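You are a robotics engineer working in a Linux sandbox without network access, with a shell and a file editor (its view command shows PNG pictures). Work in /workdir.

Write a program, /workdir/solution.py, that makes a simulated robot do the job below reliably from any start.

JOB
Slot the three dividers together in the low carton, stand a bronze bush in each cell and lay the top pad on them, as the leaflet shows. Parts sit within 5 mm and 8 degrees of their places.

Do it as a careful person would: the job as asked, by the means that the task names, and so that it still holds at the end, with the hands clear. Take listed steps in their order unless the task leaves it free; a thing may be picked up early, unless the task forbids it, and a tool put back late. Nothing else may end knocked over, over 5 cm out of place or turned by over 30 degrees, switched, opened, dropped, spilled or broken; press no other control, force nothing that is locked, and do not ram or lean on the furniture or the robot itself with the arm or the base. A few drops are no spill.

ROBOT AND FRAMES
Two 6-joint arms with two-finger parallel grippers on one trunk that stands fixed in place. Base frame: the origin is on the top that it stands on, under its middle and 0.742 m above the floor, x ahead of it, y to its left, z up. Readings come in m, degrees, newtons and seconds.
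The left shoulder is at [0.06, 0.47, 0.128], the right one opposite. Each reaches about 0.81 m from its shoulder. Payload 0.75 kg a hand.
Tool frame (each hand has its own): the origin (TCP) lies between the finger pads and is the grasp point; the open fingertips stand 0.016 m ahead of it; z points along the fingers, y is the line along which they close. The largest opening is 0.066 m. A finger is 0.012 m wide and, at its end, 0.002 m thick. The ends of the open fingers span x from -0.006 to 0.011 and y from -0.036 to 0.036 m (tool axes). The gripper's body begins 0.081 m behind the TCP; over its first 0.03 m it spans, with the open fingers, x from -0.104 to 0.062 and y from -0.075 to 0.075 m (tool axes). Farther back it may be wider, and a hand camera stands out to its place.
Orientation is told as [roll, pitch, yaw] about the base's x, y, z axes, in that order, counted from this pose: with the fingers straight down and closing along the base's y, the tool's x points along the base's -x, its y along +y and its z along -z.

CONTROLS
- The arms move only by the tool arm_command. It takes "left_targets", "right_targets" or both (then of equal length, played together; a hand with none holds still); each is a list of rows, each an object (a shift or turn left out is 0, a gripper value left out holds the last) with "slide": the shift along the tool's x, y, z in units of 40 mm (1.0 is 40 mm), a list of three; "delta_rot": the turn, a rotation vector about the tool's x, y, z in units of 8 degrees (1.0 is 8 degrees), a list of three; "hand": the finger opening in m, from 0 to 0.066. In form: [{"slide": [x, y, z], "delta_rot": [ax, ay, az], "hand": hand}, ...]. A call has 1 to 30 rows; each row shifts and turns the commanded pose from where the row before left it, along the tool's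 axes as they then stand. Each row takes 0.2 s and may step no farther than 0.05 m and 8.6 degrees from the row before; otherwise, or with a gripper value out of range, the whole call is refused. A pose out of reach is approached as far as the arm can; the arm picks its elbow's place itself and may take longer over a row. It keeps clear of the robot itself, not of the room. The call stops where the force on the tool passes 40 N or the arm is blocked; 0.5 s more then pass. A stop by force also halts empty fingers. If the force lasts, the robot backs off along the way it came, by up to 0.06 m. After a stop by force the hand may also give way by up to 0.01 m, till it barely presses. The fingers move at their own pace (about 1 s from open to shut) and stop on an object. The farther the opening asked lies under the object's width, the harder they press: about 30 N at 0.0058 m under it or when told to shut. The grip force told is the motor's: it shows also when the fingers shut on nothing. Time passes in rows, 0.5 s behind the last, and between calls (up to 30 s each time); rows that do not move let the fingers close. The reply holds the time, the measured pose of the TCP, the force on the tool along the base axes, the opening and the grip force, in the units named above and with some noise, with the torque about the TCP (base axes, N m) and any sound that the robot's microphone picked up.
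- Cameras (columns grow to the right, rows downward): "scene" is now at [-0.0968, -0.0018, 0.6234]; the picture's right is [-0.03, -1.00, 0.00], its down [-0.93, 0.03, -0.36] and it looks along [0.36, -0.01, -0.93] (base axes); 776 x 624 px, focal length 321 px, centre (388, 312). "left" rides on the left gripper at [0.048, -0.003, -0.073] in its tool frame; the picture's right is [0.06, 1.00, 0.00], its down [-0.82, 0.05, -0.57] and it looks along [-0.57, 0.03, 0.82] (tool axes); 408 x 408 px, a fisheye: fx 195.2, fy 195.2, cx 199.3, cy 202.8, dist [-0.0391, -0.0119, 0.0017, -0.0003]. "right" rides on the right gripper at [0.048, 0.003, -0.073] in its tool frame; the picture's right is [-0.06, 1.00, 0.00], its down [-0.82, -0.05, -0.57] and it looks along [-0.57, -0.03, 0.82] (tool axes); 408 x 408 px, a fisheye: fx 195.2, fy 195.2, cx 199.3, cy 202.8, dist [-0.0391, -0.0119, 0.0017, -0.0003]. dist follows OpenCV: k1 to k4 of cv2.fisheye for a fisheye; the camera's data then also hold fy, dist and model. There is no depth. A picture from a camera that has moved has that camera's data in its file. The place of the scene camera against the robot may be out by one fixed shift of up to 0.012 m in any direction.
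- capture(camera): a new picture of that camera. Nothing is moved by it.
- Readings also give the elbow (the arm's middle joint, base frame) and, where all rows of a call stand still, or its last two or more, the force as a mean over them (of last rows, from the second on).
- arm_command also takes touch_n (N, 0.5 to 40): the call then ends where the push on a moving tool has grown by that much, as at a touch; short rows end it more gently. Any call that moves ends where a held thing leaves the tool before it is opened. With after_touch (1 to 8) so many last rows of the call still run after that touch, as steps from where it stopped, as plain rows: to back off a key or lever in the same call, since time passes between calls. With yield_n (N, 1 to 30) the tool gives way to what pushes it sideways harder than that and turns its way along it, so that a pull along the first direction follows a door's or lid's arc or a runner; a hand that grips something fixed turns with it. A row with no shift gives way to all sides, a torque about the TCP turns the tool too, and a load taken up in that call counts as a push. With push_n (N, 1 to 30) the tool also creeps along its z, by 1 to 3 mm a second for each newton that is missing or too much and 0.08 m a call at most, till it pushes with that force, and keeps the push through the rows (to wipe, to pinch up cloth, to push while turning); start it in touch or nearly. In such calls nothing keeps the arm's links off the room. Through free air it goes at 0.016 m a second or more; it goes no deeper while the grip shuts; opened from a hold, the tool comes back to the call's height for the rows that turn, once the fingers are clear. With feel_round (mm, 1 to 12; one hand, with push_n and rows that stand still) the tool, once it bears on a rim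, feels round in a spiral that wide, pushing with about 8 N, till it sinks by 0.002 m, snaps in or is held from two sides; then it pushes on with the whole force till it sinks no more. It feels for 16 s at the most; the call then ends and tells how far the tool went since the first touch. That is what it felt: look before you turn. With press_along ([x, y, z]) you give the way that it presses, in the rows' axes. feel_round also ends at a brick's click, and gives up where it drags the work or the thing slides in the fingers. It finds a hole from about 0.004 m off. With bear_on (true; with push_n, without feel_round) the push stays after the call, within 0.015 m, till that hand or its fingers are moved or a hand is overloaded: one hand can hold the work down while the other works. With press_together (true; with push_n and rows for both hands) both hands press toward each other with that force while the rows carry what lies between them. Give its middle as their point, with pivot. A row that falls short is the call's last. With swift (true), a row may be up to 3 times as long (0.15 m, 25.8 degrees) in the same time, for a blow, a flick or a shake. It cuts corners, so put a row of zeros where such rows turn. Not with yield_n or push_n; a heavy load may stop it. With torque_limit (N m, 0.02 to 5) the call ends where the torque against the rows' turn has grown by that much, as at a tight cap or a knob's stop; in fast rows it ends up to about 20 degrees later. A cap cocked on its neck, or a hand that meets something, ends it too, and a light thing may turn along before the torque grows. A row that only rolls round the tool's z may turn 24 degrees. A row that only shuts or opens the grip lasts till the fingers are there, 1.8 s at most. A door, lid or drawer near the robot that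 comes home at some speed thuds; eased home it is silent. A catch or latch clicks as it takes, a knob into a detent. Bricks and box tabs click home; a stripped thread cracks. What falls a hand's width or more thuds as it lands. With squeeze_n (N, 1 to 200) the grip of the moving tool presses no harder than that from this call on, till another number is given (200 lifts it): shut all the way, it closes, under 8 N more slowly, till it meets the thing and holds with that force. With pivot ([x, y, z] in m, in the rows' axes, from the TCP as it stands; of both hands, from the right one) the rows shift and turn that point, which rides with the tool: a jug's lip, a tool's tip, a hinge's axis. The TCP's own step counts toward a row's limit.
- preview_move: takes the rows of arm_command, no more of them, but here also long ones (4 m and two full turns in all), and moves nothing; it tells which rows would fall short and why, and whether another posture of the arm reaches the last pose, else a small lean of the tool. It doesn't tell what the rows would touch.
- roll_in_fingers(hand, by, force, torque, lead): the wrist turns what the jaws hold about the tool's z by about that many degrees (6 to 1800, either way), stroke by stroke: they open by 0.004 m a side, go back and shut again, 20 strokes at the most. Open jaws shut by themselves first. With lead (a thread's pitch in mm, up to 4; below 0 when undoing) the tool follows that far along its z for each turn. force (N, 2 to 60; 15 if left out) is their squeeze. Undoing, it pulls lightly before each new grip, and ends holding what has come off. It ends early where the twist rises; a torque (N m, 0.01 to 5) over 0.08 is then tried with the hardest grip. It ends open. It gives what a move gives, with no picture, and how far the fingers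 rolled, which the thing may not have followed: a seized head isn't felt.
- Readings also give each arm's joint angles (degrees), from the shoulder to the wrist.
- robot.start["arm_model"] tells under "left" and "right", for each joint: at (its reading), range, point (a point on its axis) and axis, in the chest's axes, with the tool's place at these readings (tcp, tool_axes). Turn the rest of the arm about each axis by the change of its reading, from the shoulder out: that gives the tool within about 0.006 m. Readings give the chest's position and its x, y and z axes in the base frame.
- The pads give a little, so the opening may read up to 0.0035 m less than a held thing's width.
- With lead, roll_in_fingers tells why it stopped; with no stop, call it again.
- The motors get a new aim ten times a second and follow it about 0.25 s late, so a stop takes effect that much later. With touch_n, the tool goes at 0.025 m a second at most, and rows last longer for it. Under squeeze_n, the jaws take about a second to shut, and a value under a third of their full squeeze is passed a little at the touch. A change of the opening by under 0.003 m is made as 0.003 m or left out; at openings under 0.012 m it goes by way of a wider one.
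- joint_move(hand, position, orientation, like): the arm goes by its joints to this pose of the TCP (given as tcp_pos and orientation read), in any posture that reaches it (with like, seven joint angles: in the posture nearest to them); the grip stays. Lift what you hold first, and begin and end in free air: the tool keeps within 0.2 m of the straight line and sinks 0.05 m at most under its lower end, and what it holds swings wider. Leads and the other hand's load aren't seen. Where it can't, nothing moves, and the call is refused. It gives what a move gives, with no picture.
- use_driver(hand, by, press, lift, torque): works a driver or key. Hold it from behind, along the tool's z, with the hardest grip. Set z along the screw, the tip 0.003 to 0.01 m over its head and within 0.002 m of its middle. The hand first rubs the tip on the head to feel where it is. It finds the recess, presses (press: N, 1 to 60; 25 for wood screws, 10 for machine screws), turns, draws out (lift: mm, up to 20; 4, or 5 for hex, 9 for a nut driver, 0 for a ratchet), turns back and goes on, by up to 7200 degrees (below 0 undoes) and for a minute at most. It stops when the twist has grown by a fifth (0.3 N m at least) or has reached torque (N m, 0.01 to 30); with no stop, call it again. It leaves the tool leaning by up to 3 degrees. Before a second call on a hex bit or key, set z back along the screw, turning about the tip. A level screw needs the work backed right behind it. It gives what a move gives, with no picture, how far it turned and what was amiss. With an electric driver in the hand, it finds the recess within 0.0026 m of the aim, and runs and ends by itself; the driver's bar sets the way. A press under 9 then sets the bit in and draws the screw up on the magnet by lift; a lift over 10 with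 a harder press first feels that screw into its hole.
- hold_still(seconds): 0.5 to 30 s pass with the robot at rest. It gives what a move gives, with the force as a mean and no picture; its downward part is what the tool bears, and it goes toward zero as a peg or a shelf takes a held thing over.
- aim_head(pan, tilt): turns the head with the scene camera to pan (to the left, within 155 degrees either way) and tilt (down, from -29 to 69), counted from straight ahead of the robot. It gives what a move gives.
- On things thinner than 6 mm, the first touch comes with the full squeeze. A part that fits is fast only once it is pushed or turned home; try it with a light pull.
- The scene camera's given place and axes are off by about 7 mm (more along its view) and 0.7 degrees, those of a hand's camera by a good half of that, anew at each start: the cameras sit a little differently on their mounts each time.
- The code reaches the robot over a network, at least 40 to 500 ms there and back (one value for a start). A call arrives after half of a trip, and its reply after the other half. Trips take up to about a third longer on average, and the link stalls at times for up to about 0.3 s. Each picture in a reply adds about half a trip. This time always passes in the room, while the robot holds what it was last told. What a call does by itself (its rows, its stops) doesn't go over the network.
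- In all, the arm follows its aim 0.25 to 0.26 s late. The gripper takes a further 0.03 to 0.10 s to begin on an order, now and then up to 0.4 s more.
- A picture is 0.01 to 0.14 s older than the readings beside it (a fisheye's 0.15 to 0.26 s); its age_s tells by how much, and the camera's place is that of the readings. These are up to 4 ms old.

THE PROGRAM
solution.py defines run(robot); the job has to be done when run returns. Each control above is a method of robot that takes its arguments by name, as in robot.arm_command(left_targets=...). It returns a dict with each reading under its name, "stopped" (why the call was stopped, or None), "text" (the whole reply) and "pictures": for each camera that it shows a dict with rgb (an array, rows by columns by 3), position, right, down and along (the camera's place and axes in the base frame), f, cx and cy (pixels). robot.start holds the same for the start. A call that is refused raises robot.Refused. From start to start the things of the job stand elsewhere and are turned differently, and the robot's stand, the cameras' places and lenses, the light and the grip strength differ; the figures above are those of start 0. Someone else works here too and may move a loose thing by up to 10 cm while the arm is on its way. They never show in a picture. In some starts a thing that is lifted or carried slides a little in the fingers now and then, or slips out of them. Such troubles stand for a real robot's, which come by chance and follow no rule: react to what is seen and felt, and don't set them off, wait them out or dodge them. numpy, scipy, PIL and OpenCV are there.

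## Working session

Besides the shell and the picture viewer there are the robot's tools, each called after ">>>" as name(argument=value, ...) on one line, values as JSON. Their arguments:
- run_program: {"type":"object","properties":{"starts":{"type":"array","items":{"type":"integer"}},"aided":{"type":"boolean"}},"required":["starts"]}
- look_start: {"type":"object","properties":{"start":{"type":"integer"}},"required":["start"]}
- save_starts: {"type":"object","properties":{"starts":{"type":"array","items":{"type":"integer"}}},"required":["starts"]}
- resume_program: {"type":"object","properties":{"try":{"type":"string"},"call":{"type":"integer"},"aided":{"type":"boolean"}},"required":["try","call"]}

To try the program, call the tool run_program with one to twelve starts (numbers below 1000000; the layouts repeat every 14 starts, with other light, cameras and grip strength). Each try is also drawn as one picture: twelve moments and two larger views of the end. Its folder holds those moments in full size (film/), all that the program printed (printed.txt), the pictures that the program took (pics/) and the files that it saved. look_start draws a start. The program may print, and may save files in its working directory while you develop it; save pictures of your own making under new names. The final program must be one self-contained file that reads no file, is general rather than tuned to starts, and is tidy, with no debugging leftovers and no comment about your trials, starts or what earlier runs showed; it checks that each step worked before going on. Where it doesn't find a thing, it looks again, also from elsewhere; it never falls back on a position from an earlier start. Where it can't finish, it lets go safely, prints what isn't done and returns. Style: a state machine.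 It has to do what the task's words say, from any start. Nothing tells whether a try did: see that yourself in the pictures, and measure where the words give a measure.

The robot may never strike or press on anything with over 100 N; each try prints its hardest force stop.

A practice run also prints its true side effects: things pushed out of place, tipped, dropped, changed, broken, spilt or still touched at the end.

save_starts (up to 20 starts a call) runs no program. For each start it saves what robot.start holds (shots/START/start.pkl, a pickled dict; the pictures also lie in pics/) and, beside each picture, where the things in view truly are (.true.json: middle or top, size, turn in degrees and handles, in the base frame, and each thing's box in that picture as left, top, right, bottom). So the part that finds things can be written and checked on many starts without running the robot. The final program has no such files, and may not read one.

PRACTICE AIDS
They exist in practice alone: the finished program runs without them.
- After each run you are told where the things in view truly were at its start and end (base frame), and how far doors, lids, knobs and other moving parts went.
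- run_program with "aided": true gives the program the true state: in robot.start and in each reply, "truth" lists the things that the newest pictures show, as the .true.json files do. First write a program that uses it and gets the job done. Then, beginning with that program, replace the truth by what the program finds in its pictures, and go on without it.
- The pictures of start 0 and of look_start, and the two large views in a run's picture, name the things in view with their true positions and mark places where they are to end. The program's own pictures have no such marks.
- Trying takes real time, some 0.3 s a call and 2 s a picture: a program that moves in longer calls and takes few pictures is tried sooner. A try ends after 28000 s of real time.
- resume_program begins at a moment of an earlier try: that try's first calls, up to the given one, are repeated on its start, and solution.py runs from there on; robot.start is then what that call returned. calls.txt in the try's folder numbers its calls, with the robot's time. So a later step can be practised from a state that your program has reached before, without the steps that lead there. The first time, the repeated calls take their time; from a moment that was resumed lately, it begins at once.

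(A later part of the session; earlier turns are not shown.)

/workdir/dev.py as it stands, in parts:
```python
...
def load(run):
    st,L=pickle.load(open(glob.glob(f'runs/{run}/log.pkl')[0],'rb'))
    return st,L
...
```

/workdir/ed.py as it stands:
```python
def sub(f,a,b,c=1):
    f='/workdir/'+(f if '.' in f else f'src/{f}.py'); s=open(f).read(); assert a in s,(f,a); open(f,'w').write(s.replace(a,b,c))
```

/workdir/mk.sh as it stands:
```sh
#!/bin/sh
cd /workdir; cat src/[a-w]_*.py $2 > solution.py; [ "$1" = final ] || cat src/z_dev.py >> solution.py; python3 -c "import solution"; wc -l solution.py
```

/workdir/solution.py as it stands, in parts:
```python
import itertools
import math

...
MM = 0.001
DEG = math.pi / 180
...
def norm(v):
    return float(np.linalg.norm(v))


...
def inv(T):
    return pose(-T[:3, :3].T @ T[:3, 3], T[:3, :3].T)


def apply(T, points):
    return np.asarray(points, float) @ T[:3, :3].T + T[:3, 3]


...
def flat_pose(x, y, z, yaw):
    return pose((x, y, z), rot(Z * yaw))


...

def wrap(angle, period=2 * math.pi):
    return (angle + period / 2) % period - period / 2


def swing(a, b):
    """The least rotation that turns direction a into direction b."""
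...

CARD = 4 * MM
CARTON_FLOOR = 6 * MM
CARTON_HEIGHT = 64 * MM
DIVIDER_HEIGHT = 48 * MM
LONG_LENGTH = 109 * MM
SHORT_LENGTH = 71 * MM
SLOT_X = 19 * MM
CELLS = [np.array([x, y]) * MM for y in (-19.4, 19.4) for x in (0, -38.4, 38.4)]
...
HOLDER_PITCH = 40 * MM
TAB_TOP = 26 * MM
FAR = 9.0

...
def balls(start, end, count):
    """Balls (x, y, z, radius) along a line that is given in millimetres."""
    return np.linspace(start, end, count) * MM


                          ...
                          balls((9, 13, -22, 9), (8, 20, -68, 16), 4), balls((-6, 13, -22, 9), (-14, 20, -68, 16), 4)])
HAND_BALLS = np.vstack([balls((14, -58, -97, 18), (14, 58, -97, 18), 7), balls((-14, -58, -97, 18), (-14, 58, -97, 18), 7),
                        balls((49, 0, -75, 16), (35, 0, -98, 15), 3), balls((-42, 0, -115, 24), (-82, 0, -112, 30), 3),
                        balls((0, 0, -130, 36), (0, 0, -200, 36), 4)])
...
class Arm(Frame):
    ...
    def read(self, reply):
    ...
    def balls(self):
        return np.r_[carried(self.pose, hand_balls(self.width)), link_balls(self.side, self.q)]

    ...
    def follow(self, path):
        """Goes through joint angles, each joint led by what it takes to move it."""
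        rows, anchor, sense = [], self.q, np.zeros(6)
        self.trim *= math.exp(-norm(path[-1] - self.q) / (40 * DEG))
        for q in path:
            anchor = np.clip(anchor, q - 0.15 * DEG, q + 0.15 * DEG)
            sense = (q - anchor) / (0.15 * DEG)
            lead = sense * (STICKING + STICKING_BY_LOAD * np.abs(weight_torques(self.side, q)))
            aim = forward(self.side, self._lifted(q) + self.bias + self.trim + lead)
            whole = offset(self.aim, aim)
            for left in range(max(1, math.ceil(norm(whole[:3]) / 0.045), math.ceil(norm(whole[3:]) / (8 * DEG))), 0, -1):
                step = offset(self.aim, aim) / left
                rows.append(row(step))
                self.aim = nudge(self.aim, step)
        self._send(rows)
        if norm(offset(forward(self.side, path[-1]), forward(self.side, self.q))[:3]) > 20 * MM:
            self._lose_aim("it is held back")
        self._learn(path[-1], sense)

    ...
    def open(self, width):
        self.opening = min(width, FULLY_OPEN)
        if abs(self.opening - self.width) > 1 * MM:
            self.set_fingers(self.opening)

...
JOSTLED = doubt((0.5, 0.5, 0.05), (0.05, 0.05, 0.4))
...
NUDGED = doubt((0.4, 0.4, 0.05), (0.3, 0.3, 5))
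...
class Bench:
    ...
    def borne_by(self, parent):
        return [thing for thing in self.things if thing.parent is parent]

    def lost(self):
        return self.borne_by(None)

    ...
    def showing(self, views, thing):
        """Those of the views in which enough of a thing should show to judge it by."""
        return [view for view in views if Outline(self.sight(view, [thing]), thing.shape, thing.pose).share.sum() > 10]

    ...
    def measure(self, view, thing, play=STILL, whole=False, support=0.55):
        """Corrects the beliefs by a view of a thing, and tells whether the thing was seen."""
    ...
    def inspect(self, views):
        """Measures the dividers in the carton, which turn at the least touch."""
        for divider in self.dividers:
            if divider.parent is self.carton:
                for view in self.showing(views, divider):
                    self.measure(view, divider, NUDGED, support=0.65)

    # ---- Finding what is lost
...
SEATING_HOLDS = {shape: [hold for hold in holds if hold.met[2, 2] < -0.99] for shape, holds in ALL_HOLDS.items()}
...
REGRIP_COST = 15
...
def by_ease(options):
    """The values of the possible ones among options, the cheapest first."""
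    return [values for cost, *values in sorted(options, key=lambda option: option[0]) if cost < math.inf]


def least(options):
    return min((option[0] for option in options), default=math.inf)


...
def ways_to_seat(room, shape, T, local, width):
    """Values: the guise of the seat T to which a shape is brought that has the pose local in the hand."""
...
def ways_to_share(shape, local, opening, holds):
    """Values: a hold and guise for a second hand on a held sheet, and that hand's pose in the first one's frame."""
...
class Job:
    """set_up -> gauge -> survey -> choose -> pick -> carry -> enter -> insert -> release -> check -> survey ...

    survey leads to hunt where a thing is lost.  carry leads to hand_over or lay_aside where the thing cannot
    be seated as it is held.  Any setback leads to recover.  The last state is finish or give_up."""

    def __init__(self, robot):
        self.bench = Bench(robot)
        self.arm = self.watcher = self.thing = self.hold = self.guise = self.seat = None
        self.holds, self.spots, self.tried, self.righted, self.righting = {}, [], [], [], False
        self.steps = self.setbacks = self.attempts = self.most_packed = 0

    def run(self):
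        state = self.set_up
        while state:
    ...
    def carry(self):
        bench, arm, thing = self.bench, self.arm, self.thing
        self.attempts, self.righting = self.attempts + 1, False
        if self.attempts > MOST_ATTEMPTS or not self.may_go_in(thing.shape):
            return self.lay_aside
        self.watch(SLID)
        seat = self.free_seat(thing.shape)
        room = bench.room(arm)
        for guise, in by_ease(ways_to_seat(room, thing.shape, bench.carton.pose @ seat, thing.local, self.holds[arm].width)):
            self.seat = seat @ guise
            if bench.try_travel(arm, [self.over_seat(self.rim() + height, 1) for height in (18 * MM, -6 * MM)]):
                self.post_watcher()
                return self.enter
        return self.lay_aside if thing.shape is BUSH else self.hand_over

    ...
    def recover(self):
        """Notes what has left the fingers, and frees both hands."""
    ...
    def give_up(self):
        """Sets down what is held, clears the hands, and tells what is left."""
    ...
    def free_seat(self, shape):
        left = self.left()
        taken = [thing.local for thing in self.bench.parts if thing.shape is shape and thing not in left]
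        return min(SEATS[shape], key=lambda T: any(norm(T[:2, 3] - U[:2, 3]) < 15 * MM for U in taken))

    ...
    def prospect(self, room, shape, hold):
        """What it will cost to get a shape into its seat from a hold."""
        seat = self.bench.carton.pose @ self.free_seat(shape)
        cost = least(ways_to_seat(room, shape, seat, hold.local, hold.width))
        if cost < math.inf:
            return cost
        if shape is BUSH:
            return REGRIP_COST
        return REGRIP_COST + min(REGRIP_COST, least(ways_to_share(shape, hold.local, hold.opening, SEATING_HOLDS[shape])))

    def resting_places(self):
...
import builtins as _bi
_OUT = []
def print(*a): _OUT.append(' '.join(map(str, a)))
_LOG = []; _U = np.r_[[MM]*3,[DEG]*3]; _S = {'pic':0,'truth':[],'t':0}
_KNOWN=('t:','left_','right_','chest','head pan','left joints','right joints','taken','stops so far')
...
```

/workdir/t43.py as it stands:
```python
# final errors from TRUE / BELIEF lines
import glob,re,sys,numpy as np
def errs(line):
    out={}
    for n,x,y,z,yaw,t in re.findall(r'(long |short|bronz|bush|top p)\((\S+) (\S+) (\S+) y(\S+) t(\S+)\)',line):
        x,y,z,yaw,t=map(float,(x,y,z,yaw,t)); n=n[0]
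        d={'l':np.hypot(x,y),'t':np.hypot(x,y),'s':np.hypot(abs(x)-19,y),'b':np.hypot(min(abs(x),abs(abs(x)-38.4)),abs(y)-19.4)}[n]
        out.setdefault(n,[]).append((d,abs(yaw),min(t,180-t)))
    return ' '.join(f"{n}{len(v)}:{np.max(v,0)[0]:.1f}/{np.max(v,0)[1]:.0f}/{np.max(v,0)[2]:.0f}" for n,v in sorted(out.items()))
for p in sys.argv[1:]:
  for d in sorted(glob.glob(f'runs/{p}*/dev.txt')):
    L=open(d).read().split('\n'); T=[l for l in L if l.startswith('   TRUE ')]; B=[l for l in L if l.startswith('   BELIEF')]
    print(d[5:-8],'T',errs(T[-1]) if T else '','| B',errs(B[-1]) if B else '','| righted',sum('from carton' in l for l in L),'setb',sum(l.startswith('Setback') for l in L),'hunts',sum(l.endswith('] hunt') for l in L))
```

```bash
cd /workdir && cat > e_.py <<'E'
from ed import sub
for n in ("CARD = 4 * MM\n","DIVIDER_HEIGHT = 48 * MM\n","LONG_LENGTH = 109 * MM\n","SHORT_LENGTH = 71 * MM\n","TAB_TOP = 26 * MM\n"): sub('d_shapes',n,"")
sub('a_geom','''def wrap(angle, period=2 * math.pi):
    return (angle + period / 2) % period - period / 2


''','')
sub('z_dev',"_OUT = []\n","_OUT = []\ndef wrap(angle, period=2 * math.pi): return (angle + period / 2) % period - period / 2\n")
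sub('a_geom',"import itertools\n",'''"""Packs the low carton: the long divider, the two short ones across it, a bush in each cell, and the top pad.

The things are found by fitting their shapes to the edges in the pictures.  The same fits tell how far the arms
truly are from their readings.  One hand works while the other one's camera watches.  Job is the state machine.
"""

import itertools
''')
sub('f_clear',"""HAND_BALLS = np.vstack([balls((14, -58, -97, 18), (14, 58, -97, 18), 7), balls((-14, -58, -97, 18), (-14, 58, -97, 18), 7),
""","""HAND_BALLS = np.vstack([*(balls((x, -58, -97, 18), (x, 58, -97, 18), 7) for x in (14, -14)),
""")
sub('i_arm',"""            for left in range(max(1, math.ceil(norm(whole[:3]) / 0.045), math.ceil(norm(whole[3:]) / (8 * DEG))), 0, -1):
""","""            count = max(1, math.ceil(norm(whole[:3]) / 0.045), math.ceil(norm(whole[3:]) / (8 * DEG)))
            for left in range(count, 0, -1):
""")
sub('l_job',"""        seat = self.free_seat(thing.shape)
        room = bench.room(arm)
        for guise, in by_ease(ways_to_seat(room, thing.shape, bench.carton.pose @ seat, thing.local, self.holds[arm].width)):
""","""        seat, room, width = self.free_seat(thing.shape), bench.room(arm), self.holds[arm].width
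        for guise, in by_ease(ways_to_seat(room, thing.shape, bench.carton.pose @ seat, thing.local, width)):
""")
sub('l_job',"""        return REGRIP_COST + min(REGRIP_COST, least(ways_to_share(shape, hold.local, hold.opening, SEATING_HOLDS[shape])))
""","""        sharing = least(ways_to_share(shape, hold.local, hold.opening, SEATING_HOLDS[shape]))
        return REGRIP_COST + min(REGRIP_COST, sharing)
""")
sub('l_job',"""    survey leads to hunt where a thing is lost.  carry leads to hand_over or lay_aside where the thing cannot
    be seated as it is held.  Any setback leads to recover.  The last state is finish or give_up.""","""    survey leads to hunt where a thing is lost.  carry leads to hand_over or lay_aside where the thing cannot
    be seated as it is held; that is how a lying bush is first stood on end.  pick leads straight to insert where
    a part in the carton only has to be set right.  Any setback leads to recover.  The last state is finish or
    give_up.""")
sub('j_bench','''        """Measures the dividers in the carton, which turn at the least touch."""
        for divider in self.dividers:
            if divider.parent is self.carton:
                for view in self.showing(views, divider):
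                    self.measure(view, divider, NUDGED, support=0.65)
''','''        """Measures all that stands in the carton; the dividers turn at the least touch."""
        for thing in self.borne_by(self.carton):
            for view in self.showing(views, thing):
                self.measure(view, thing, NUDGED if thing in self.dividers else JOSTLED, support=0.65)
''')
import glob
for f in sorted(glob.glob('src/[b-w]_*.py')):
    s=open(f).read(); open(f,'w').write('\n\n'+s.strip('\n')+'\n')
E
python3 e_.py && ./mk.sh final && (python3 -m pyflakes solution.py; python3 -m pycodestyle --max-line-length=120 solution.py | head) 2>&1 | head; ./mk.sh
```

```text
2436 solution.py
python3.13: No module named pyflakes
python3.13: No module named pycodestyle
2549 solution.py
```

>>> run_program(starts=[176,185,189,190,191,192,193,195,196,197,198,199], aided=true)

```text
start 176: the program ran to its end; ended at 1470 s after 914 calls; force stops 0; side effects: none; picture: runs/025_start176/film.png
truly, at the start (base frame, m): long divider middle [0.211, -0.321, 0.026], turned 55.0 degrees; short divider middle [0.178, -0.298, 0.026], turned 55.0 degrees; short divider middle [0.146, -0.275, 0.026], turned 55.0 degrees; bronze bush middle [-0.094, 0.332, 0.005], turned -131.0 degrees; bronze bush middle [0.229, 0.368, 0.005], turned 167.0 degrees; bronze bush middle [0.124, 0.303, 0.005], turned -103.0 degrees; bronze bush middle [0.187, 0.186, 0.005], turned 164.0 degrees; bronze bush middle [0.105, 0.198, 0.005], turned -144.0 degrees; bronze bush middle [0.161, 0.101, 0.005], turned 176.0 degrees; top pad middle [-0.1, 0.243, 0.003], turned -8.0 degrees; divider holder middle [0.178, -0.298, 0.002], turned 55.0 degrees; low carton middle [0.126, -0.016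, 0.022], turned 91.0 degrees
truly, at the end (base frame, m): top pad middle [0.127, -0.017, 0.059], turned 91.0 degrees; divider holder middle [0.178, -0.298, 0.002], turned 55.0 degrees
Setback: the right arm did not get there: stopped in row 14 (right hand): the held thing left the tool; the co
Setback: the left arm did not get there: stopped in row 16 (left hand): the held thing left the tool; the comm
Done: the dividers, the bushes and the top pad are in the carton.
cpu 168

start 185: the program ran to its end; ended at 1330 s after 878 calls; force stops 0; side effects: none; picture: runs/025_start185/film.png
truly, at the start (base frame, m): long divider middle [0.253, -0.225, 0.035], turned 78.0 degrees; short divider middle [0.213, -0.217, 0.035], turned 78.0 degrees; short divider middle [0.174, -0.208, 0.035], turned 78.0 degrees; bronze bush middle [0.045, 0.089, 0.014], turned 154.0 degrees; bronze bush middle [0.326, 0.108, 0.014], turned -152.0 degrees; bronze bush middle [0.101, 0.194, 0.014], turned 155.0 degrees; bronze bush middle [0.207, -0.101, 0.014], turned 44.0 degrees; bronze bush middle [0.132, 0.271, 0.014], turned 105.0 degrees; bronze bush middle [0.241, 0.008, 0.014], turned -172.0 degrees; top pad middle [0.248, 0.25, 0.012], turned -19.0 degrees; low carton middle [0.14, 0.057, 0.031], turned 87.0 degrees; divider holder middle [0.213, -0.217, 0.011], turned 78.0 degrees
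truly, at the end (base frame, m): top pad middle [0.14, 0.057, 0.068], turned -92.0 degrees; divider holder middle [0.214, -0.217, 0.011], turned 78.0 degrees
Done: the dividers, the bushes and the top pad are in the carton.
cpu 153

start 189: the program ran to its end; ended at 1616 s after 837 calls; force stops 0; side effects: none; picture: runs/025_start189/film.png
truly, at the start (base frame, m): long divider middle [0.15, -0.305, 0.032], turned 78.0 degrees; short divider middle [0.111, -0.297, 0.032], turned 78.0 degrees; short divider middle [0.072, -0.289, 0.032], turned 78.0 degrees; bronze bush middle [0.207, 0.279, 0.011], turned -19.0 degrees; bronze bush middle [0.069, 0.177, 0.011], turned -52.0 degrees; bronze bush middle [0.186, 0.148, 0.011], turned -36.0 degrees; bronze bush middle [0.104, 0.096, 0.011], turned -46.0 degrees; bronze bush middle [0.161, -0.136, 0.011], turned 170.0 degrees; bronze bush middle [0.199, 0.376, 0.011], turned -124.0 degrees; top pad middle [0.05, 0.273, 0.009], turned -21.0 degrees; low carton middle [0.105, -0.032, 0.028], turned 95.0 degrees; divider holder middle [0.111, -0.297, 0.008], turned 78.0 degrees
truly, at the end (base frame, m): bronze bush middle [0.084, 0.008, 0.027], turned 92.0 degrees; top pad middle [0.106, -0.031, 0.065], turned -84.0 degrees; divider holder middle [0.111, -0.297, 0.008], turned 78.0 degrees
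Done: the dividers, the bushes and the top pad are in the carton.
cpu 150

start 190: the program ran to its end; ended at 1435 s after 897 calls; force stops 0; side effects: none; picture: runs/025_start190/film.png
truly, at the start (base frame, m): long divider middle [0.211, -0.321, 0.034], turned 55.0 degrees; short divider middle [0.178, -0.298, 0.034], turned 55.0 degrees; short divider middle [0.146, -0.275, 0.034], turned 55.0 degrees; bronze bush middle [-0.094, 0.332, 0.013], turned -131.0 degrees; bronze bush middle [0.229, 0.368, 0.013], turned 167.0 degrees; bronze bush middle [0.124, 0.303, 0.013], turned -103.0 degrees; bronze bush middle [0.187, 0.186, 0.013], turned 164.0 degrees; bronze bush middle [0.105, 0.198, 0.013], turned -144.0 degrees; bronze bush middle [0.161, 0.101, 0.013], turned 176.0 degrees; top pad middle [-0.1, 0.243, 0.011], turned -8.0 degrees; low carton middle [0.126, -0.016, 0.03], turned 91.0 degrees; divider holder middle [0.178, -0.298, 0.01], turned 55.0 degrees
truly, at the end (base frame, m): top pad middle [0.127, -0.016, 0.067], turned 91.0 degrees; divider holder middle [0.179, -0.298, 0.01], turned 55.0 degrees
Setback: the right arm did not get there: stopped in row 14 (right hand): the held thing left the tool; the co
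Done: the dividers, the bushes and the top pad are in the carton.
cpu 157

start 191: the program ran to its end; ended at 1414 s after 875 calls; force stops 0; side effects: none; picture: runs/025_start191/film.png
truly, at the start (base frame, m): long divider middle [0.103, -0.276, 0.03], turned 93.0 degrees; short divider middle [0.063, -0.278, 0.03], turned 93.0 degrees; short divider middle [0.024, -0.28, 0.03], turned 93.0 degrees; bronze bush middle [0.066, -0.123, 0.009], turned 143.0 degrees; bronze bush middle [0.148, -0.165, 0.009], turned -16.0 degrees; bronze bush middle [0.15, 0.351, 0.009], turned -168.0 degrees; bronze bush middle [0.231, 0.248, 0.009], turned 101.0 degrees; bronze bush middle [-0.099, 0.164, 0.009], turned -65.0 degrees; bronze bush middle [0.139, 0.242, 0.009], turned -160.0 degrees; top pad middle [0.085, 0.15, 0.007], turned -3.0 degrees; low carton middle [0.126, 0.009, 0.026], turned 90.0 degrees; divider holder middle [0.063, -0.278, 0.006], turned 93.0 degrees
truly, at the end (base frame, m): bronze bush middle [0.108, 0.048, 0.025], turned -97.0 degrees; bronze bush middle [0.147, 0.049, 0.025], turned -165.0 degrees; top pad middle [0.128, 0.008, 0.063], turned 90.0 degrees; divider holder middle [0.065, -0.278, 0.006], turned 93.0 degrees
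Done: the dividers, the bushes and the top pad are in the carton.
cpu 156

start 192: the program ran to its end; ended at 1356 s after 873 calls; force stops 0; side effects: none; picture: runs/025_start192/film.png
truly, at the start (base frame, m): long divider middle [0.19, 0.283, 0.033], turned -109.0 degrees; short divider middle [0.228, 0.27, 0.033], turned -109.0 degrees; short divider middle [0.266, 0.258, 0.033], turned -109.0 degrees; bronze bush middle [0.122, -0.087, 0.012], turned 61.0 degrees; bronze bush middle [0.266, -0.002, 0.012], turned 3.0 degrees; bronze bush middle [-0.034, -0.108, 0.012], turned 82.0 degrees; bronze bush middle [0.011, -0.194, 0.012], turned -179.0 degrees; bronze bush middle [0.056, -0.328, 0.012], turned 101.0 degrees; bronze bush middle [0.204, -0.219, 0.012], turned 173.0 degrees; top pad middle [0.11, -0.23, 0.01], turned -80.0 degrees; leaflet middle [0.482, 0.145, 0.13], turned -86.0 degrees; divider holder middle [0.228, 0.27, 0.009], turned -109.0 degrees; low carton middle [0.142, 0.052, 0.029], turned -91.0 degrees
truly, at the end (base frame, m): top pad middle [0.142, 0.051, 0.066], turned -91.0 degrees; divider holder middle [0.226, 0.271, 0.009], turned -109.0 degrees; leaflet middle [0.482, 0.145, 0.13], turned -86.0 degrees
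Done: the dividers, the bushes and the top pad are in the carton.
cpu 164

start 193: the program ran to its end; ended at 1278 s after 821 calls; force stops 0; side effects: none; picture: runs/025_start193/film.png
truly, at the start (base frame, m): long divider middle [0.158, -0.259, 0.034], turned 80.0 degrees; short divider middle [0.119, -0.251, 0.034], turned 80.0 degrees; short divider middle [0.08, -0.244, 0.034], turned 80.0 degrees; bronze bush middle [0.315, 0.215, 0.013], turned -115.0 degrees; bronze bush middle [0.127, 0.242, 0.013], turned 74.0 degrees; bronze bush middle [0.21, 0.342, 0.013], turned -57.0 degrees; bronze bush middle [0.243, -0.063, 0.013], turned 18.0 degrees; bronze bush middle [0.187, 0.038, 0.013], turned 159.0 degrees; bronze bush middle [0.25, 0.103, 0.013], turned -130.0 degrees; top pad middle [-0.017, 0.13, 0.011], turned 42.0 degrees; low carton middle [0.103, -0.091, 0.03], turned 83.0 degrees; divider holder middle [0.119, -0.251, 0.01], turned 80.0 degrees
truly, at the end (base frame, m): long divider middle [0.104, -0.09, 0.028], turned 83.0 degrees; bronze bush middle [0.089, -0.049, 0.029], turned 28.0 degrees; bronze bush middle [0.13, -0.056, 0.029], turned -60.0 degrees; top pad middle [0.104, -0.092, 0.067], turned 83.0 degrees; divider holder middle [0.12, -0.252, 0.01], turned 79.0 degrees; low carton middle [0.104, -0.09, 0.03], turned 83.0 degrees
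Done: the dividers, the bushes and the top pad are in the carton.
cpu 162

start 195: the program ran to its end; ended at 1610 s after 859 calls; force stops 0; side effects: none; picture: runs/025_start195/film.png
truly, at the start (base frame, m): long divider middle [0.164, -0.182, 0.03], turned 113.0 degrees; short divider middle [0.127, -0.197, 0.03], turned 113.0 degrees; short divider middle [0.09, -0.213, 0.03], turned 113.0 degrees; bronze bush middle [0.134, 0.312, 0.009], turned -127.0 degrees; bronze bush middle [0.021, 0.301, 0.009], turned 158.0 degrees; bronze bush middle [0.226, 0.391, 0.009], turned 41.0 degrees; bronze bush middle [0.231, 0.101, 0.009], turned 12.0 degrees; bronze bush middle [0.254, 0.014, 0.009], turned 59.0 degrees; bronze bush middle [0.209, 0.29, 0.009], turned 50.0 degrees; top pad middle [0.058, 0.142, 0.007], turned 170.0 degrees; low carton middle [0.121, -0.028, 0.026], turned 84.0 degrees; divider holder middle [0.127, -0.197, 0.006], turned 113.0 degrees
truly, at the end (base frame, m): top pad middle [0.123, -0.028, 0.063], turned 84.0 degrees; divider holder middle [0.127, -0.197, 0.006], turned 113.0 degrees
Done: the dividers, the bushes and the top pad are in the carton.
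cpu 160

start 196: the program ran to its end; ended at 1375 s after 897 calls; force stops 0; side effects: none; picture: runs/025_start196/film.png
truly, at the start (base frame, m): long divider middle [0.148, -0.224, 0.036], turned 124.0 degrees; short divider middle [0.115, -0.247, 0.036], turned 124.0 degrees; short divider middle [0.082, -0.269, 0.036], turned 124.0 degrees; bronze bush middle [0.238, -0.059, 0.015], turned -15.0 degrees; bronze bush middle [0.156, 0.248, 0.015], turned -73.0 degrees; bronze bush middle [0.152, 0.324, 0.015], turned -128.0 degrees; bronze bush middle [0.229, 0.189, 0.015], turned 153.0 degrees; bronze bush middle [0.251, 0.073, 0.015], turned -118.0 degrees; bronze bush middle [0.024, 0.336, 0.015], turned -105.0 degrees; top pad middle [0.025, 0.128, 0.013], turned -129.0 degrees; low carton middle [0.132, -0.037, 0.032], turned 92.0 degrees; divider holder middle [0.115, -0.247, 0.012], turned 124.0 degrees
truly, at the end (base frame, m): top pad middle [0.134, -0.035, 0.069], turned 92.0 degrees; divider holder middle [0.114, -0.248, 0.012], turned 124.0 degrees
Done: the dividers, the bushes and the top pad are in the carton.
cpu 163

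start 197: the program ran to its end; ended at 1291 s after 864 calls; force stops 0; side effects: none; picture: runs/025_start197/film.png
truly, at the start (base frame, m): long divider middle [0.228, -0.104, 0.031], turned 100.0 degrees; short divider middle [0.188, -0.111, 0.031], turned 100.0 degrees; short divider middle [0.149, -0.117, 0.031], turned 100.0 degrees; bronze bush middle [0.301, -0.096, 0.01], turned 38.0 degrees; bronze bush middle [0.339, 0.18, 0.01], turned 105.0 degrees; bronze bush middle [0.012, 0.305, 0.01], turned -54.0 degrees; bronze bush middle [0.317, 0.024, 0.01], turned -33.0 degrees; bronze bush middle [0.254, 0.337, 0.01], turned -82.0 degrees; bronze bush middle [0.079, 0.199, 0.01], turned -160.0 degrees; top pad middle [0.218, 0.2, 0.008], turned 23.0 degrees; divider holder middle [0.188, -0.111, 0.007], turned 100.0 degrees; low carton middle [0.187, 0.061, 0.027], turned 92.0 degrees
truly, at the end (base frame, m): top pad middle [0.189, 0.061, 0.064], turned 93.0 degrees; divider holder middle [0.187, -0.111, 0.007], turned 98.0 degrees; low carton middle [0.188, 0.061, 0.027], turned 92.0 degrees
Done: the dividers, the bushes and the top pad are in the carton.
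cpu 172

start 198: the program ran to its end; ended at 1567 s after 842 calls; force stops 0; side effects: none; picture: runs/025_start198/film.png
truly, at the start (base frame, m): long divider middle [0.207, -0.189, 0.027], turned 88.0 degrees; short divider middle [0.167, -0.187, 0.027], turned 88.0 degrees; short divider middle [0.127, -0.186, 0.027], turned 88.0 degrees; bronze bush middle [0.219, 0.093, 0.006], turned -60.0 degrees; bronze bush middle [0.134, 0.276, 0.006], turned -60.0 degrees; bronze bush middle [0.294, 0.229, 0.006], turned 47.0 degrees; bronze bush middle [0.259, -0.083, 0.006], turned 49.0 degrees; bronze bush middle [0.146, 0.185, 0.006], turned -140.0 degrees; bronze bush middle [0.211, 0.267, 0.006], turned 99.0 degrees; top pad middle [-0.102, 0.31, 0.004], turned 126.0 degrees; divider holder middle [0.167, -0.187, 0.003], turned 88.0 degrees; low carton middle [0.115, 0.07, 0.023], turned 84.0 degrees
truly, at the end (base frame, m): top pad middle [0.116, 0.07, 0.06], turned 84.0 degrees; divider holder middle [0.167, -0.188, 0.003], turned 87.0 degrees
Done: the dividers, the bushes and the top pad are in the carton.
cpu 158

start 199: the program ran to its end; ended at 1432 s after 867 calls; force stops 0; side effects: none; picture: runs/025_start199/film.png
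truly, at the start (base frame, m): long divider middle [0.253, -0.225, 0.028], turned 78.0 degrees; short divider middle [0.213, -0.217, 0.028], turned 78.0 degrees; short divider middle [0.174, -0.208, 0.028], turned 78.0 degrees; bronze bush middle [0.045, 0.089, 0.007], turned 154.0 degrees; bronze bush middle [0.326, 0.108, 0.007], turned -152.0 degrees; bronze bush middle [0.101, 0.194, 0.007], turned 155.0 degrees; bronze bush middle [0.207, -0.101, 0.007], turned 44.0 degrees; bronze bush middle [0.132, 0.271, 0.007], turned 105.0 degrees; bronze bush middle [0.241, 0.008, 0.007], turned -172.0 degrees; top pad middle [0.248, 0.25, 0.005], turned -19.0 degrees; low carton middle [0.14, 0.057, 0.024], turned 87.0 degrees; divider holder middle [0.213, -0.217, 0.004], turned 78.0 degrees
truly, at the end (base frame, m): top pad middle [0.141, 0.058, 0.06], turned -93.0 degrees; divider holder middle [0.212, -0.217, 0.004], turned 78.0 degrees
Done: the dividers, the bushes and the top pad are in the carton.
cpu 163
```

```bash
cd /workdir; python3 t43.py 025; ls runs/025_start190 runs/025_start190/pics | head -30; grep -h -B6 'left the tool' runs/025_start1{76,90}/dev.txt | grep -E '\]|left the' | cut -c1-130
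```

```text
025_start176 T b6:2.3/0/0 l1:1.0/0/0 s2:1.0/0/1 t1:1.0/0/0 | B b6:1.4/0/1 l1:0.8/0/0 s2:1.6/0/1 t1:0.5/0/1 | righted 0 setb 2 hunts 1
025_start185 T b6:1.2/0/0 l1:0.0/0/0 s2:0.0/0/0 t1:1.4/1/0 | B b6:1.8/0/1 l1:0.7/0/0 s2:1.1/0/0 t1:0.3/0/0 | righted 0 setb 0 hunts 0
025_start189 T b6:2.5/0/0 l1:1.4/0/0 s2:1.4/2/0 t1:1.0/1/0 | B b6:2.4/0/1 l1:1.1/0/0 s2:1.2/1/0 t1:0.4/0/0 | righted 0 setb 0 hunts 0
025_start190 T b6:3.5/0/0 l1:1.0/0/1 s2:1.0/0/0 t1:1.4/0/0 | B b6:3.0/0/1 l1:1.6/0/0 s2:1.2/0/0 t1:0.8/0/1 | righted 0 setb 1 hunts 1
025_start191 T b6:3.0/0/0 l1:1.4/0/0 s2:2.2/0/0 t1:1.0/0/0 | B b6:2.2/0/1 l1:1.3/0/0 s2:1.9/0/0 t1:0.7/0/0 | righted 0 setb 0 hunts 0
025_start192 T b6:3.1/0/0 l1:0.0/0/0 s2:1.0/2/0 t1:1.0/0/0 | B b6:2.2/0/1 l1:0.5/0/0 s2:0.6/2/0 t1:0.6/0/0 | righted 0 setb 0 hunts 0
025_start193 T b6:3.0/0/0 l1:0.0/0/0 s2:1.0/0/0 t1:2.0/0/0 | B b6:2.7/0/1 l1:0.1/1/0 s2:0.2/0/0 t1:1.4/0/0 | righted 0 setb 0 hunts 0
025_start195 T b6:4.8/0/0 l1:1.0/1/0 s2:1.0/6/0 t1:1.0/1/0 | B b6:3.4/0/1 l1:1.1/0/0 s2:1.4/5/0 t1:1.0/0/0 | righted 1 setb 0 hunts 0
025_start196 T b6:2.0/0/0 l1:1.0/0/0 s2:1.4/2/0 t1:1.0/1/0 | B b6:2.3/0/1 l1:1.3/0/1 s2:1.5/1/0 t1:1.0/0/1 | righted 1 setb 0 hunts 0
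025_start197 T b6:2.1/0/0 l1:0.0/0/0 s2:1.0/0/0 t1:1.0/1/0 | B b6:2.2/0/0 l1:0.5/0/0 s2:0.5/0/0 t1:1.0/0/1 | righted 0 setb 0 hunts 0
025_start198 T b6:1.7/0/0 l1:1.0/0/0 s2:1.4/0/0 t1:1.0/0/0 | B b6:2.1/0/0 l1:0.6/0/0 s2:1.0/0/1 t1:0.1/0/1 | righted 0 setb 0 hunts 0
025_start199 T b6:1.2/0/0 l1:0.0/0/0 s2:1.0/0/0 t1:1.0/0/0 | B b6:1.9/0/0 l1:0.7/0/0 s2:0.8/0/1 t1:0.6/0/0 | righted 0 setb 0 hunts 0
runs/025_start190:
calls.txt
dev.txt
film
film.png
fits.pkl
hunts2.pkl
log.pkl
mov.pkl
pics
printed.txt
solution.py

runs/025_start190/pics:
000_left.json
000_left.png
000_right.json
000_right.png
000_scene.json
000_scene.png
002_scene.json
002_scene.png
014_left.json
014_left.png
017_left.json
017_left.png
021_right.json
021_right.png
024_right.json
024_right.png
   settle 1 True [-0.2 -0.4  0.1] 0.3
[136s c81] carry right long divider [ 205. -312.   79.] [ 45. -24. 134.  -1.  70. -15.] 0.0029
   NOTE 84 arm_command heard: thud / stopped in row 14 (right hand): the held thing left the tool; the commanded pose is now the m
Setback: the right arm did not get there: stopped in row 14 (right hand): the held thing left the tool; the commanded pose is now 
   settle 1 True [ 0.5 -0.5  0.6] 0.3
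   settle 1 True [0.4 0.2 0. ] 0.2
[1372s c855] carry left top pad [-105.  257.   69.] [-127.   -7.  127.    4.   62.   66.] 0.0029
   NOTE 858 arm_command heard: thud / stopped in row 16 (left hand): the held thing left the tool; the commanded pose is now the m
Setback: the left arm did not get there: stopped in row 16 (left hand): the held thing left the tool; the commanded pose is now th
   settle 1 True [ 0.6 -0.4 -0.1] 0.2
[138s c81] carry right long divider [ 213. -319.   85.] [ 45. -24. 132.  -1.  72. -14.] 0.0027
   NOTE 84 arm_command heard: thud / stopped in row 14 (right hand): the held thing left the tool; the commanded pose is now the m
Setback: the right arm did not get there: stopped in row 14 (right hand): the held thing left the tool; the commanded pose is now 
```

View /workdir/runs/025_start190/film.png

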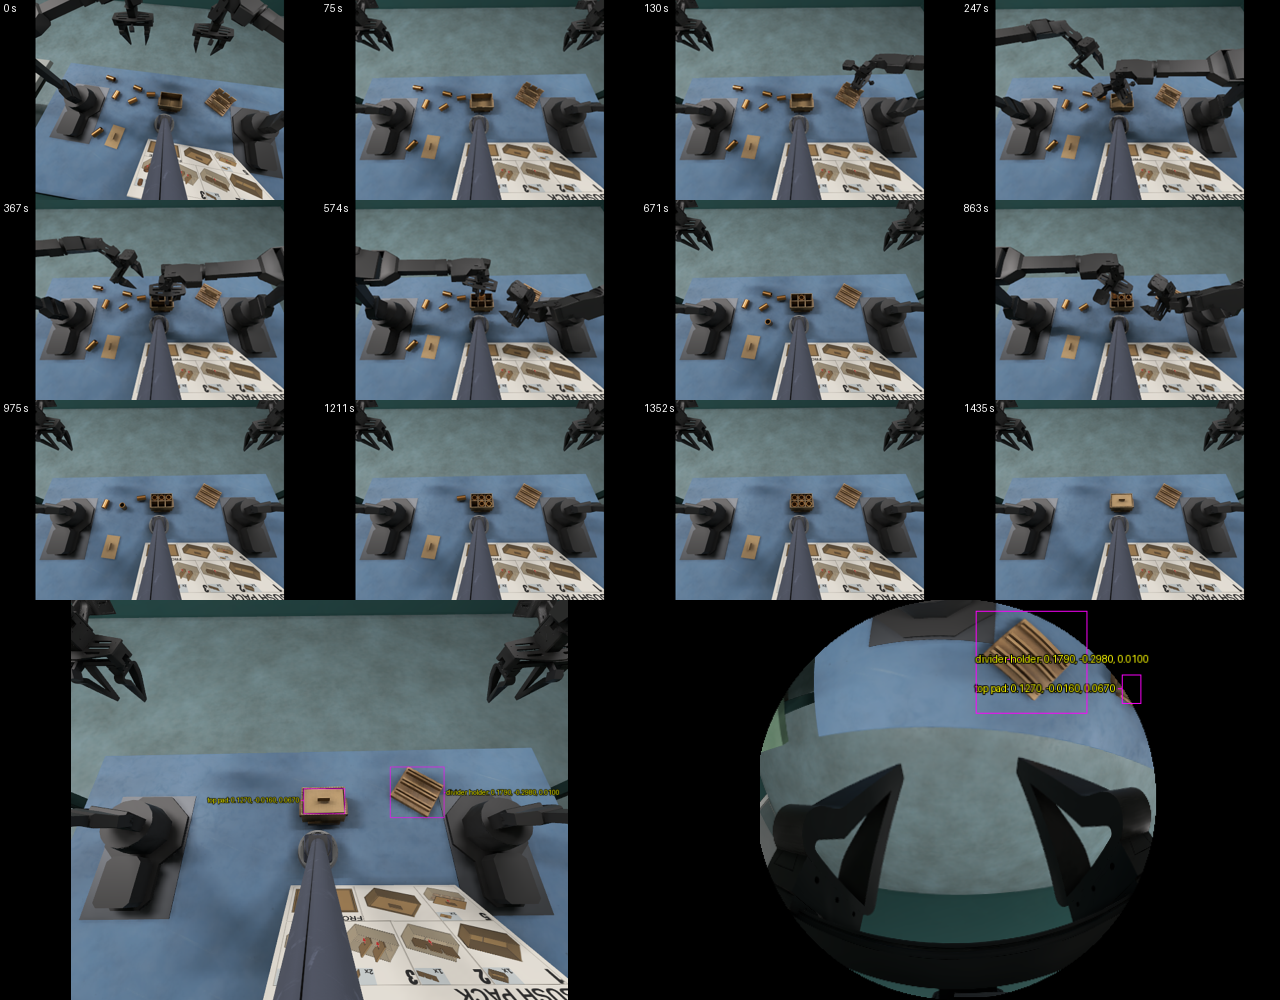

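```bash
cd /workdir && for r in 025_start176 025_start190 024_start176; do echo == $r; grep -n -m1 -B5 -A16 'NOTE.*left the tool' runs/$r/dev.txt | grep -v ' ok s' | cut -c1-210; done; for d in runs/02[0-5]*; do grep -H -B40 'Setback.*left the tool' $d/dev.txt | grep -E '\] |Setback.*left the tool' | grep -B1 'left the tool' | grep -v '^--' | sed 's/.*dev.txt.//' | cut -c1-66 | paste - - | sed "s#^#$(( ${d##*start} % 14 )) ${d:5} #"; done | sort -n | cut -c1-160
```

```text
== 025_start176
46-   grip 0.0029 33.0
49-[136s c81] carry right long divider [ 205. -312.   79.] [ 45. -24. 134.  -1.  70. -15.] 0.0029
51:   NOTE 84 arm_command heard: thud / stopped in row 14 (right hand): the held thing left the tool; the commanded pose is now the measured one
52-Setback: the right arm did not get there: stopped in row 14 (right hand): the held thing left the tool; the commanded pose is now the measured one.
53-[140s c84] recover
54-[145s c87] survey
55-   LOST ['long divider']
56-[152s c91] hunt
57-   spot [ 188. -109.   -7.] ['long divider']
65-   TRULY long [190 -99  14]t0
66-   findings long  138 [183 -90  17]t1 | long  -50 [ 134 -273   28]t1 |
67-[210s c119] choose
== 025_start190
45-   grip 0.0027 32.8
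48-[138s c81] carry right long divider [ 213. -319.   85.] [ 45. -24. 132.  -1.  72. -14.] 0.0027
50:   NOTE 84 arm_command heard: thud / stopped in row 14 (right hand): the held thing left the tool; the commanded pose is now the measured one
51-Setback: the right arm did not get there: stopped in row 14 (right hand): the held thing left the tool; the commanded pose is now the measured one.
52-[142s c84] recover
53-[147s c87] survey
54-   LOST ['long divider']
55-[154s c91] hunt
56-   spot [ 201. -118.   -1.] ['long divider']
64-   TRULY long [ 190 -102   22]t0
65-   findings long  188 [193 -98  23]t0 | long  -32 [ 142 -281   35]t1 |
66-[210s c117] choose
== 024_start176
68-   settle 0 True [-0.7 -0.3  0.9] 0.4
69:   NOTE 101 arm_command stopped in row 3 (right hand): the held thing left the tool; the commanded pose is now the measured one
70-   lower 51..-1 1.0 0.9 1.1
71-Setback: the right arm did not get there: stopped in row 3 (right hand): the held thing left the tool; the commanded pose is now the measured one.
72-[166s c101] recover
73-[173s c106] survey
74-   LOST ['long divider']
75-[188s c112] hunt
76-   spot [121.  -7.  -6.] ['long divider']
83-   TRULY long [127 -17  20]t0 low c[126 -16  22]t0
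84-   findings long  219 [122  -7  25]t1 | long  109 [122  -7  25]t1 |
85-[238s c136] choose
7 020_start147 [1795s c971] lay_aside	Setback: the right arm did not get there: stopped in row 9 (right 
8 024_start176    settle 0 True [-0.7 -0.3  0.9] 0.4	Setback: the right arm did not get there: stopped in row 3 (right 
8 025_start176 [136s c81] carry right long divider [ 205. -312.   79.] [ 45. -24.	Setback: the right arm did not get there: stopped in row 14 (right
8 025_start176 [1372s c855] carry left top pad [-105.  257.   69.] [-127.   -7.  	Setback: the left arm did not get there: stopped in row 16 (left h
8 025_start190 [138s c81] carry right long divider [ 213. -319.   85.] [ 45. -24.	Setback: the right arm did not get there: stopped in row 14 (right
11 024_start179    settle 1 True [ 0.4  0.2 -0. ] 0.3	Setback: the right arm did not get there: stopped in row 5 (right 
```

```bash
cd /workdir && ls runs | cut -c1-3 | uniq -c | tr '\n' ' '; cat > t52.py <<'E'
import pickle,sys,numpy as np
from solution import *
import builtins; print=builtins.print
np.set_printoptions(precision=1,suppress=True,linewidth=200)
for r,c in (('025_start176',84),('025_start190',84),('025_start176',858)):
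    st,L=pickle.load(open(f'runs/{r}/log.pkl','rb'))
    n,kw,rep=L[c-1]; side=[k for k in kw if 'targets' in k][0][:-8]
    print(r,n,len(kw[side+'_targets']),{k:v for k,v in rep.items() if k.startswith(side)})
    print([round(norm(x['slide'])*40) for x in kw[side+'_targets']])
E
python3 t52.py; for d in runs/*; do [ -f $d/printed.txt ] && grep -H 'left the tool' $d/printed.txt | sed "s#.*stopped in#$(( ${d##*start} % 14 )) ${d:5}#" | cut -c1-45; done | sort -n
```

```text
      1 002       1 003       3 004       1 005       1 006       4 007       1 008       6 009       1 010      12 011      12 012       6 013       1 014       6 015       8 016       8 017       8 018       4 019       6 020       6 021       1 022      12 023      12 024      12 025 025_start176 arm_command 18 {'right_tcp_pos': [0.1621, -0.0548, 0.1318], 'right_orientation': [-0.4, 0.7, 107.3], 'right_wrist_force': [-0.9, -2.8, -1.1], 'right_moment': [0.04, 0.01, -0.02], 'right_grip_width': 0.0, 'right_grip_force': 24.5, 'right_joint angles': [76.5, 15.4, 0.0, 88.0, -0.8, 76.9, -30.7], 'right_elbow': [0.092, -0.3369, 0.4011], "right joints allow a turn about the tool's z of": [200.0, -140.0]}
[4, 6, 11, 16, 21, 22, 24, 28, 29, 31, 30, 27, 26, 24, 19, 13, 8, 4]
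025_start190 arm_command 18 {'right_tcp_pos': [0.1599, -0.0558, 0.139], 'right_orientation': [-0.4, 1.1, 107.7], 'right_wrist_force': [-1.6, -2.7, -0.5], 'right_moment': [0.03, 0.0, 0.01], 'right_grip_width': 0.0, 'right_grip_force': 25.7, 'right_joint angles': [76.9, 15.1, 0.0, 87.2, -0.9, 78.5, -30.7], 'right_elbow': [0.0911, -0.3379, 0.402], "right joints allow a turn about the tool's z of": [200.0, -140.0]}
[3, 6, 11, 16, 21, 22, 24, 28, 29, 31, 30, 27, 25, 24, 19, 13, 8, 4]
025_start176 arm_command 30 {'left_tcp_pos': [0.0354, 0.1525, 0.2249], 'left_orientation': [7.8, -5.9, -126.2], 'left_wrist_force': [0.3, 1.0, -0.6], 'left_moment': [0.02, -0.01, -0.03], 'left_grip_width': 0.0, 'left_grip_force': 25.9, 'left_joint angles': [97.0, -13.6, 0.0, 105.8, -4.1, 78.9, -28.4], 'left_elbow': [0.062, 0.4819, 0.434], "left joints allow a turn about the tool's z of": [140.0, -200.0]}
[3, 8, 12, 17, 21, 25, 24, 24, 20, 19, 11, 11, 11, 11, 22, 20, 23, 21, 22, 23, 20, 20, 17, 17, 17, 13, 14, 5, 9, 5]
0 018_start154 row 11 (right hand): the held 
1 009_start15 row 6 (right hand): the held th
1 009_start15 row 6 (right hand): the held th
2 009_start2 row 5 (right hand): the held thi
2 009_start2 row 5 (right hand): the held thi
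4 019_start158 row 4 (right hand): the held t
5 009_start19 row 2 (right hand): the held th
5 009_start19 row 2 (right hand): the held th
7 020_start147 row 9 (right hand): the held t
8 017_start148 row 8 (left hand): the held th
8 024_start176 row 3 (right hand): the held t
8 025_start176 row 14 (right hand): the held 
8 025_start176 row 16 (left hand): the held t
8 025_start190 row 14 (right hand): the held 
11 024_start179 row 5 (right hand): the held 
12 017_start124 row 1 (left hand): the held t
12 017_start166 row 11 (right hand): the held
```

```bash
cd /workdir && grep -n -E 'Setback|TRUE|BELIEF|from carton' runs/025_start195/dev.txt | cut -c1-290 | tail -11; cat > t53.py <<'E'
# belief vs unrounded-as-possible truth for bushes at the end
import glob,re,sys,pickle,numpy as np
from solution import *
import builtins; print=builtins.print
np.set_printoptions(precision=2,suppress=True,linewidth=200)
R=[]
for d in sorted(sum((glob.glob(f'runs/{p}*') for p in sys.argv[1:]),[])):
    st,L=pickle.load(open(d+'/log.pkl','rb'))
    tr=[r['truth'] for n,k,r in L if n=='capture' and any('carton' in t['name'] for t in r['truth']) and sum('bush' in t['name'] for t in r['truth'])==6][-1]
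    c=[t for t in tr if 'carton' in t['name']][0]; C=flat_pose(*c['centre'][:2],0,c['yaw']*DEG)
    P=np.array([apply(inv(C),t['centre'])[:2] for t in tr if 'bush' in t['name']])/MM
    b=[l for l in open(d+'/dev.txt') if 'BELIEF' in l][-1]
    B=np.array([(float(x),float(y)) for x,y in re.findall(r'bush\((\S+) (\S+)',b)])
    best=min(([(*p,*(min(s*B,key=lambda q:norm(q-p)))) for p in P] for s in (1,-1)),key=lambda r:sum((a-c)**2+(b-d)**2 for a,b,c,d in r))
    R+=[r for r in best if abs(r[0])<60 and abs(r[1])<40]
R=np.array(R); cell=np.array([min(CELLS,key=lambda c:norm(c/MM-r[:2]))/MM for r in R]); t=R[:,:2]-cell; b=R[:,2:]-cell
print(len(R),'err sd',(t-b).std(0),'outward bias',((t-b)*np.sign(cell)).mean(0),'mean outward true',(t*np.sign(cell)).mean(0),'slope',(t*b).sum()/(b*b).sum())
for k in np.argsort(-np.hypot(*t.T))[:6]: print(cell[k],t[k],b[k])
E
python3 t53.py 023 024 025
```

```text
476:   BELIEF long (1.1 -0.7 7.0 y0 t0) short(20.4 -0.6 6.9 y-1 t0) short(-18.5 -0.3 6.9 y0 t0) bush(3.0 19.4 30.6 y0 t0) bush(39.9 -20.6 30.5 y-0 t0) bush(0.5 -19.8 31.2 y0 t1) bush(-37.7 -18.9 30.6 y-0 t0)
477:   TRUE long (1 -1 30 y0 t0) short(20 -1 30 y-2 t0) short(-18 -1 30 y0 t0) bronz(3 19 31 y-0 t0) bronz(-37 -18 31 y0 t180) bronz(39 -20 31 y0 t180) bronz(1 -19 31 y0 t180)
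554:   BELIEF long (1.1 -0.6 7.0 y0 t0) short(20.6 -0.7 6.9 y-1 t0) short(-18.2 -0.4 6.9 y0 t0) bush(3.6 19.3 30.6 y0 t0) bush(40.4 -20.6 30.5 y-0 t0) bush(-40.4 20.1 30.8 y0 t0) bush(0.7 -19.8 31.2 y0 t1) bush(-37.3 -19.1 30.5 y-0 t0)
555:   TRUE long (1 -1 30 y0 t0) short(20 -1 30 y-2 t0) short(-18 -1 30 y0 t0) bronz(3 19 31 y-0 t0) bronz(-40 21 31 y-0 t180) bronz(-37 -18 31 y0 t180) bronz(39 -20 31 y0 t180) bronz(1 -19 31 y0 t180)
558:   hold MAKESHIFT [ 0. 12. 29.] points [ 0.  0. -1.] closes [0. 1. 0.] opening 0.0095 from carton
591:   BELIEF long (1.0 -0.8 7.0 y0 t0) short(20.3 -0.6 7.0 y-1 t0) short(-18.3 -0.4 6.9 y5 t0) bush(-2.8 20.6 30.7 y0 t1) bush(39.9 -20.3 30.5 y-0 t1) bush(-40.1 19.9 30.6 y0 t0) bush(0.8 -19.8 31.1 y0 t1) bush(-37.3 -18.8 30.4 y-0 t0)
592:   TRUE long (0 0 30 y0 t0) short(20 -1 30 y-2 t0) short(-18 0 30 y5 t0) bronz(-3 22 31 y-0 t0) bronz(-40 21 31 y-0 t180) bronz(-37 -18 31 y0 t180) bronz(39 -20 31 y0 t180) bronz(1 -19 31 y0 t180)
670:   BELIEF long (0.9 -0.7 7.0 y0 t0) short(20.2 -0.8 7.0 y-1 t0) short(-18.2 -0.5 6.9 y5 t0) bush(-3.0 21.0 30.5 y0 t1) bush(40.4 17.9 30.7 y-0 t0) bush(39.8 -20.2 30.4 y-0 t0) bush(-40.0 19.9 30.5 y0 t0) bush(0.6 -19.8 31.0 y0 t1) bush(-37.4 -19.2 30.4 y-0 t0)
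671:   TRUE long (0 0 30 y0 t0) short(20 -1 30 y-2 t1) short(-18 0 30 y5 t0) bronz(-3 22 31 y-0 t0) bronz(-40 21 31 y-0 t180) bronz(-37 -18 31 y0 t180) bronz(39 -20 31 y0 t180) bronz(1 -19 31 y0 t180) bronz(40 18 31 y0 t0)
708:   BELIEF top p(0.2 -1.0 56.7 y-0 t0) long (0.9 -0.7 7.0 y0 t0) short(20.2 -0.8 7.0 y-1 t0) short(-18.2 -0.5 6.9 y5 t0) bush(-3.0 21.0 30.5 y0 t1) bush(40.4 17.9 30.7 y-0 t0) bush(39.8 -20.2 30.4 y-0 t0) bush(-40.0 19.9 30.5 y0 t0) bush(0.6 -19.8 31.0 y0 t1) bush(-37.4 -19.2 30.4 y-0 t
709:   TRUE long (0 -1 30 y1 t0) short(19 -1 30 y-1 t0) short(-19 -0 30 y6 t0) bronz(-4 22 31 y-0 t0) bronz(-41 20 31 y-0 t180) bronz(-37 -19 31 y0 t180) bronz(40 -19 31 y0 t180) bronz(0 -19 31 y0 t180) bronz(40 19 31 y0 t0) top p(0 -1 69 y1 t0)
216 err sd [0.57 0.52] outward bias [-0.17 -0.12] mean outward true [0.06 0.15] slope 0.9241724888726586
[  0.  -19.4] [3.28 3.45] [2.1 2.3]
[ 0.  19.4] [-3.67  2.31] [-3.   1.6]
[ 0.  19.4] [-0.72 -3.38] [-0.2 -3. ]
[ 0.  19.4] [-3.32 -0.59] [-1.4 -0.7]
[ 0.  19.4] [1.77 2.55] [1.8 1.7]
[  0.  -19.4] [2.98 0.61] [ 0.9 -0.5]
```

```bash
cd /workdir && ./mk.sh final && cp solution.py final_v1.py && grep -n -i -E 'print\(|open\(.[^)]*,|pickle|truth|trial|start [0-9]|debug|todo|import ' solution.py | cut -c1-140; awk 'length>120' solution.py | wc -l
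```

```text
2436 solution.py
7:import itertools
8:import math
10:import cv2
11:import numpy as np
12:from scipy import ndimage, optimize
13:from scipy.spatial.transform import Rotation
1340:    def open(self, width):
1971:                print(f"Setback: {setback}.")
2059:            self.arm.open(max(opening, self.hold.opening))
2254:        print("Done: the dividers, the bushes and the top pad are in the carton.")
2263:                print(f"Setback: {setback}.")
2264:        print("Not done, still to be packed:", ", ".join(thing.name for thing in self.left()) + ".")
0
```

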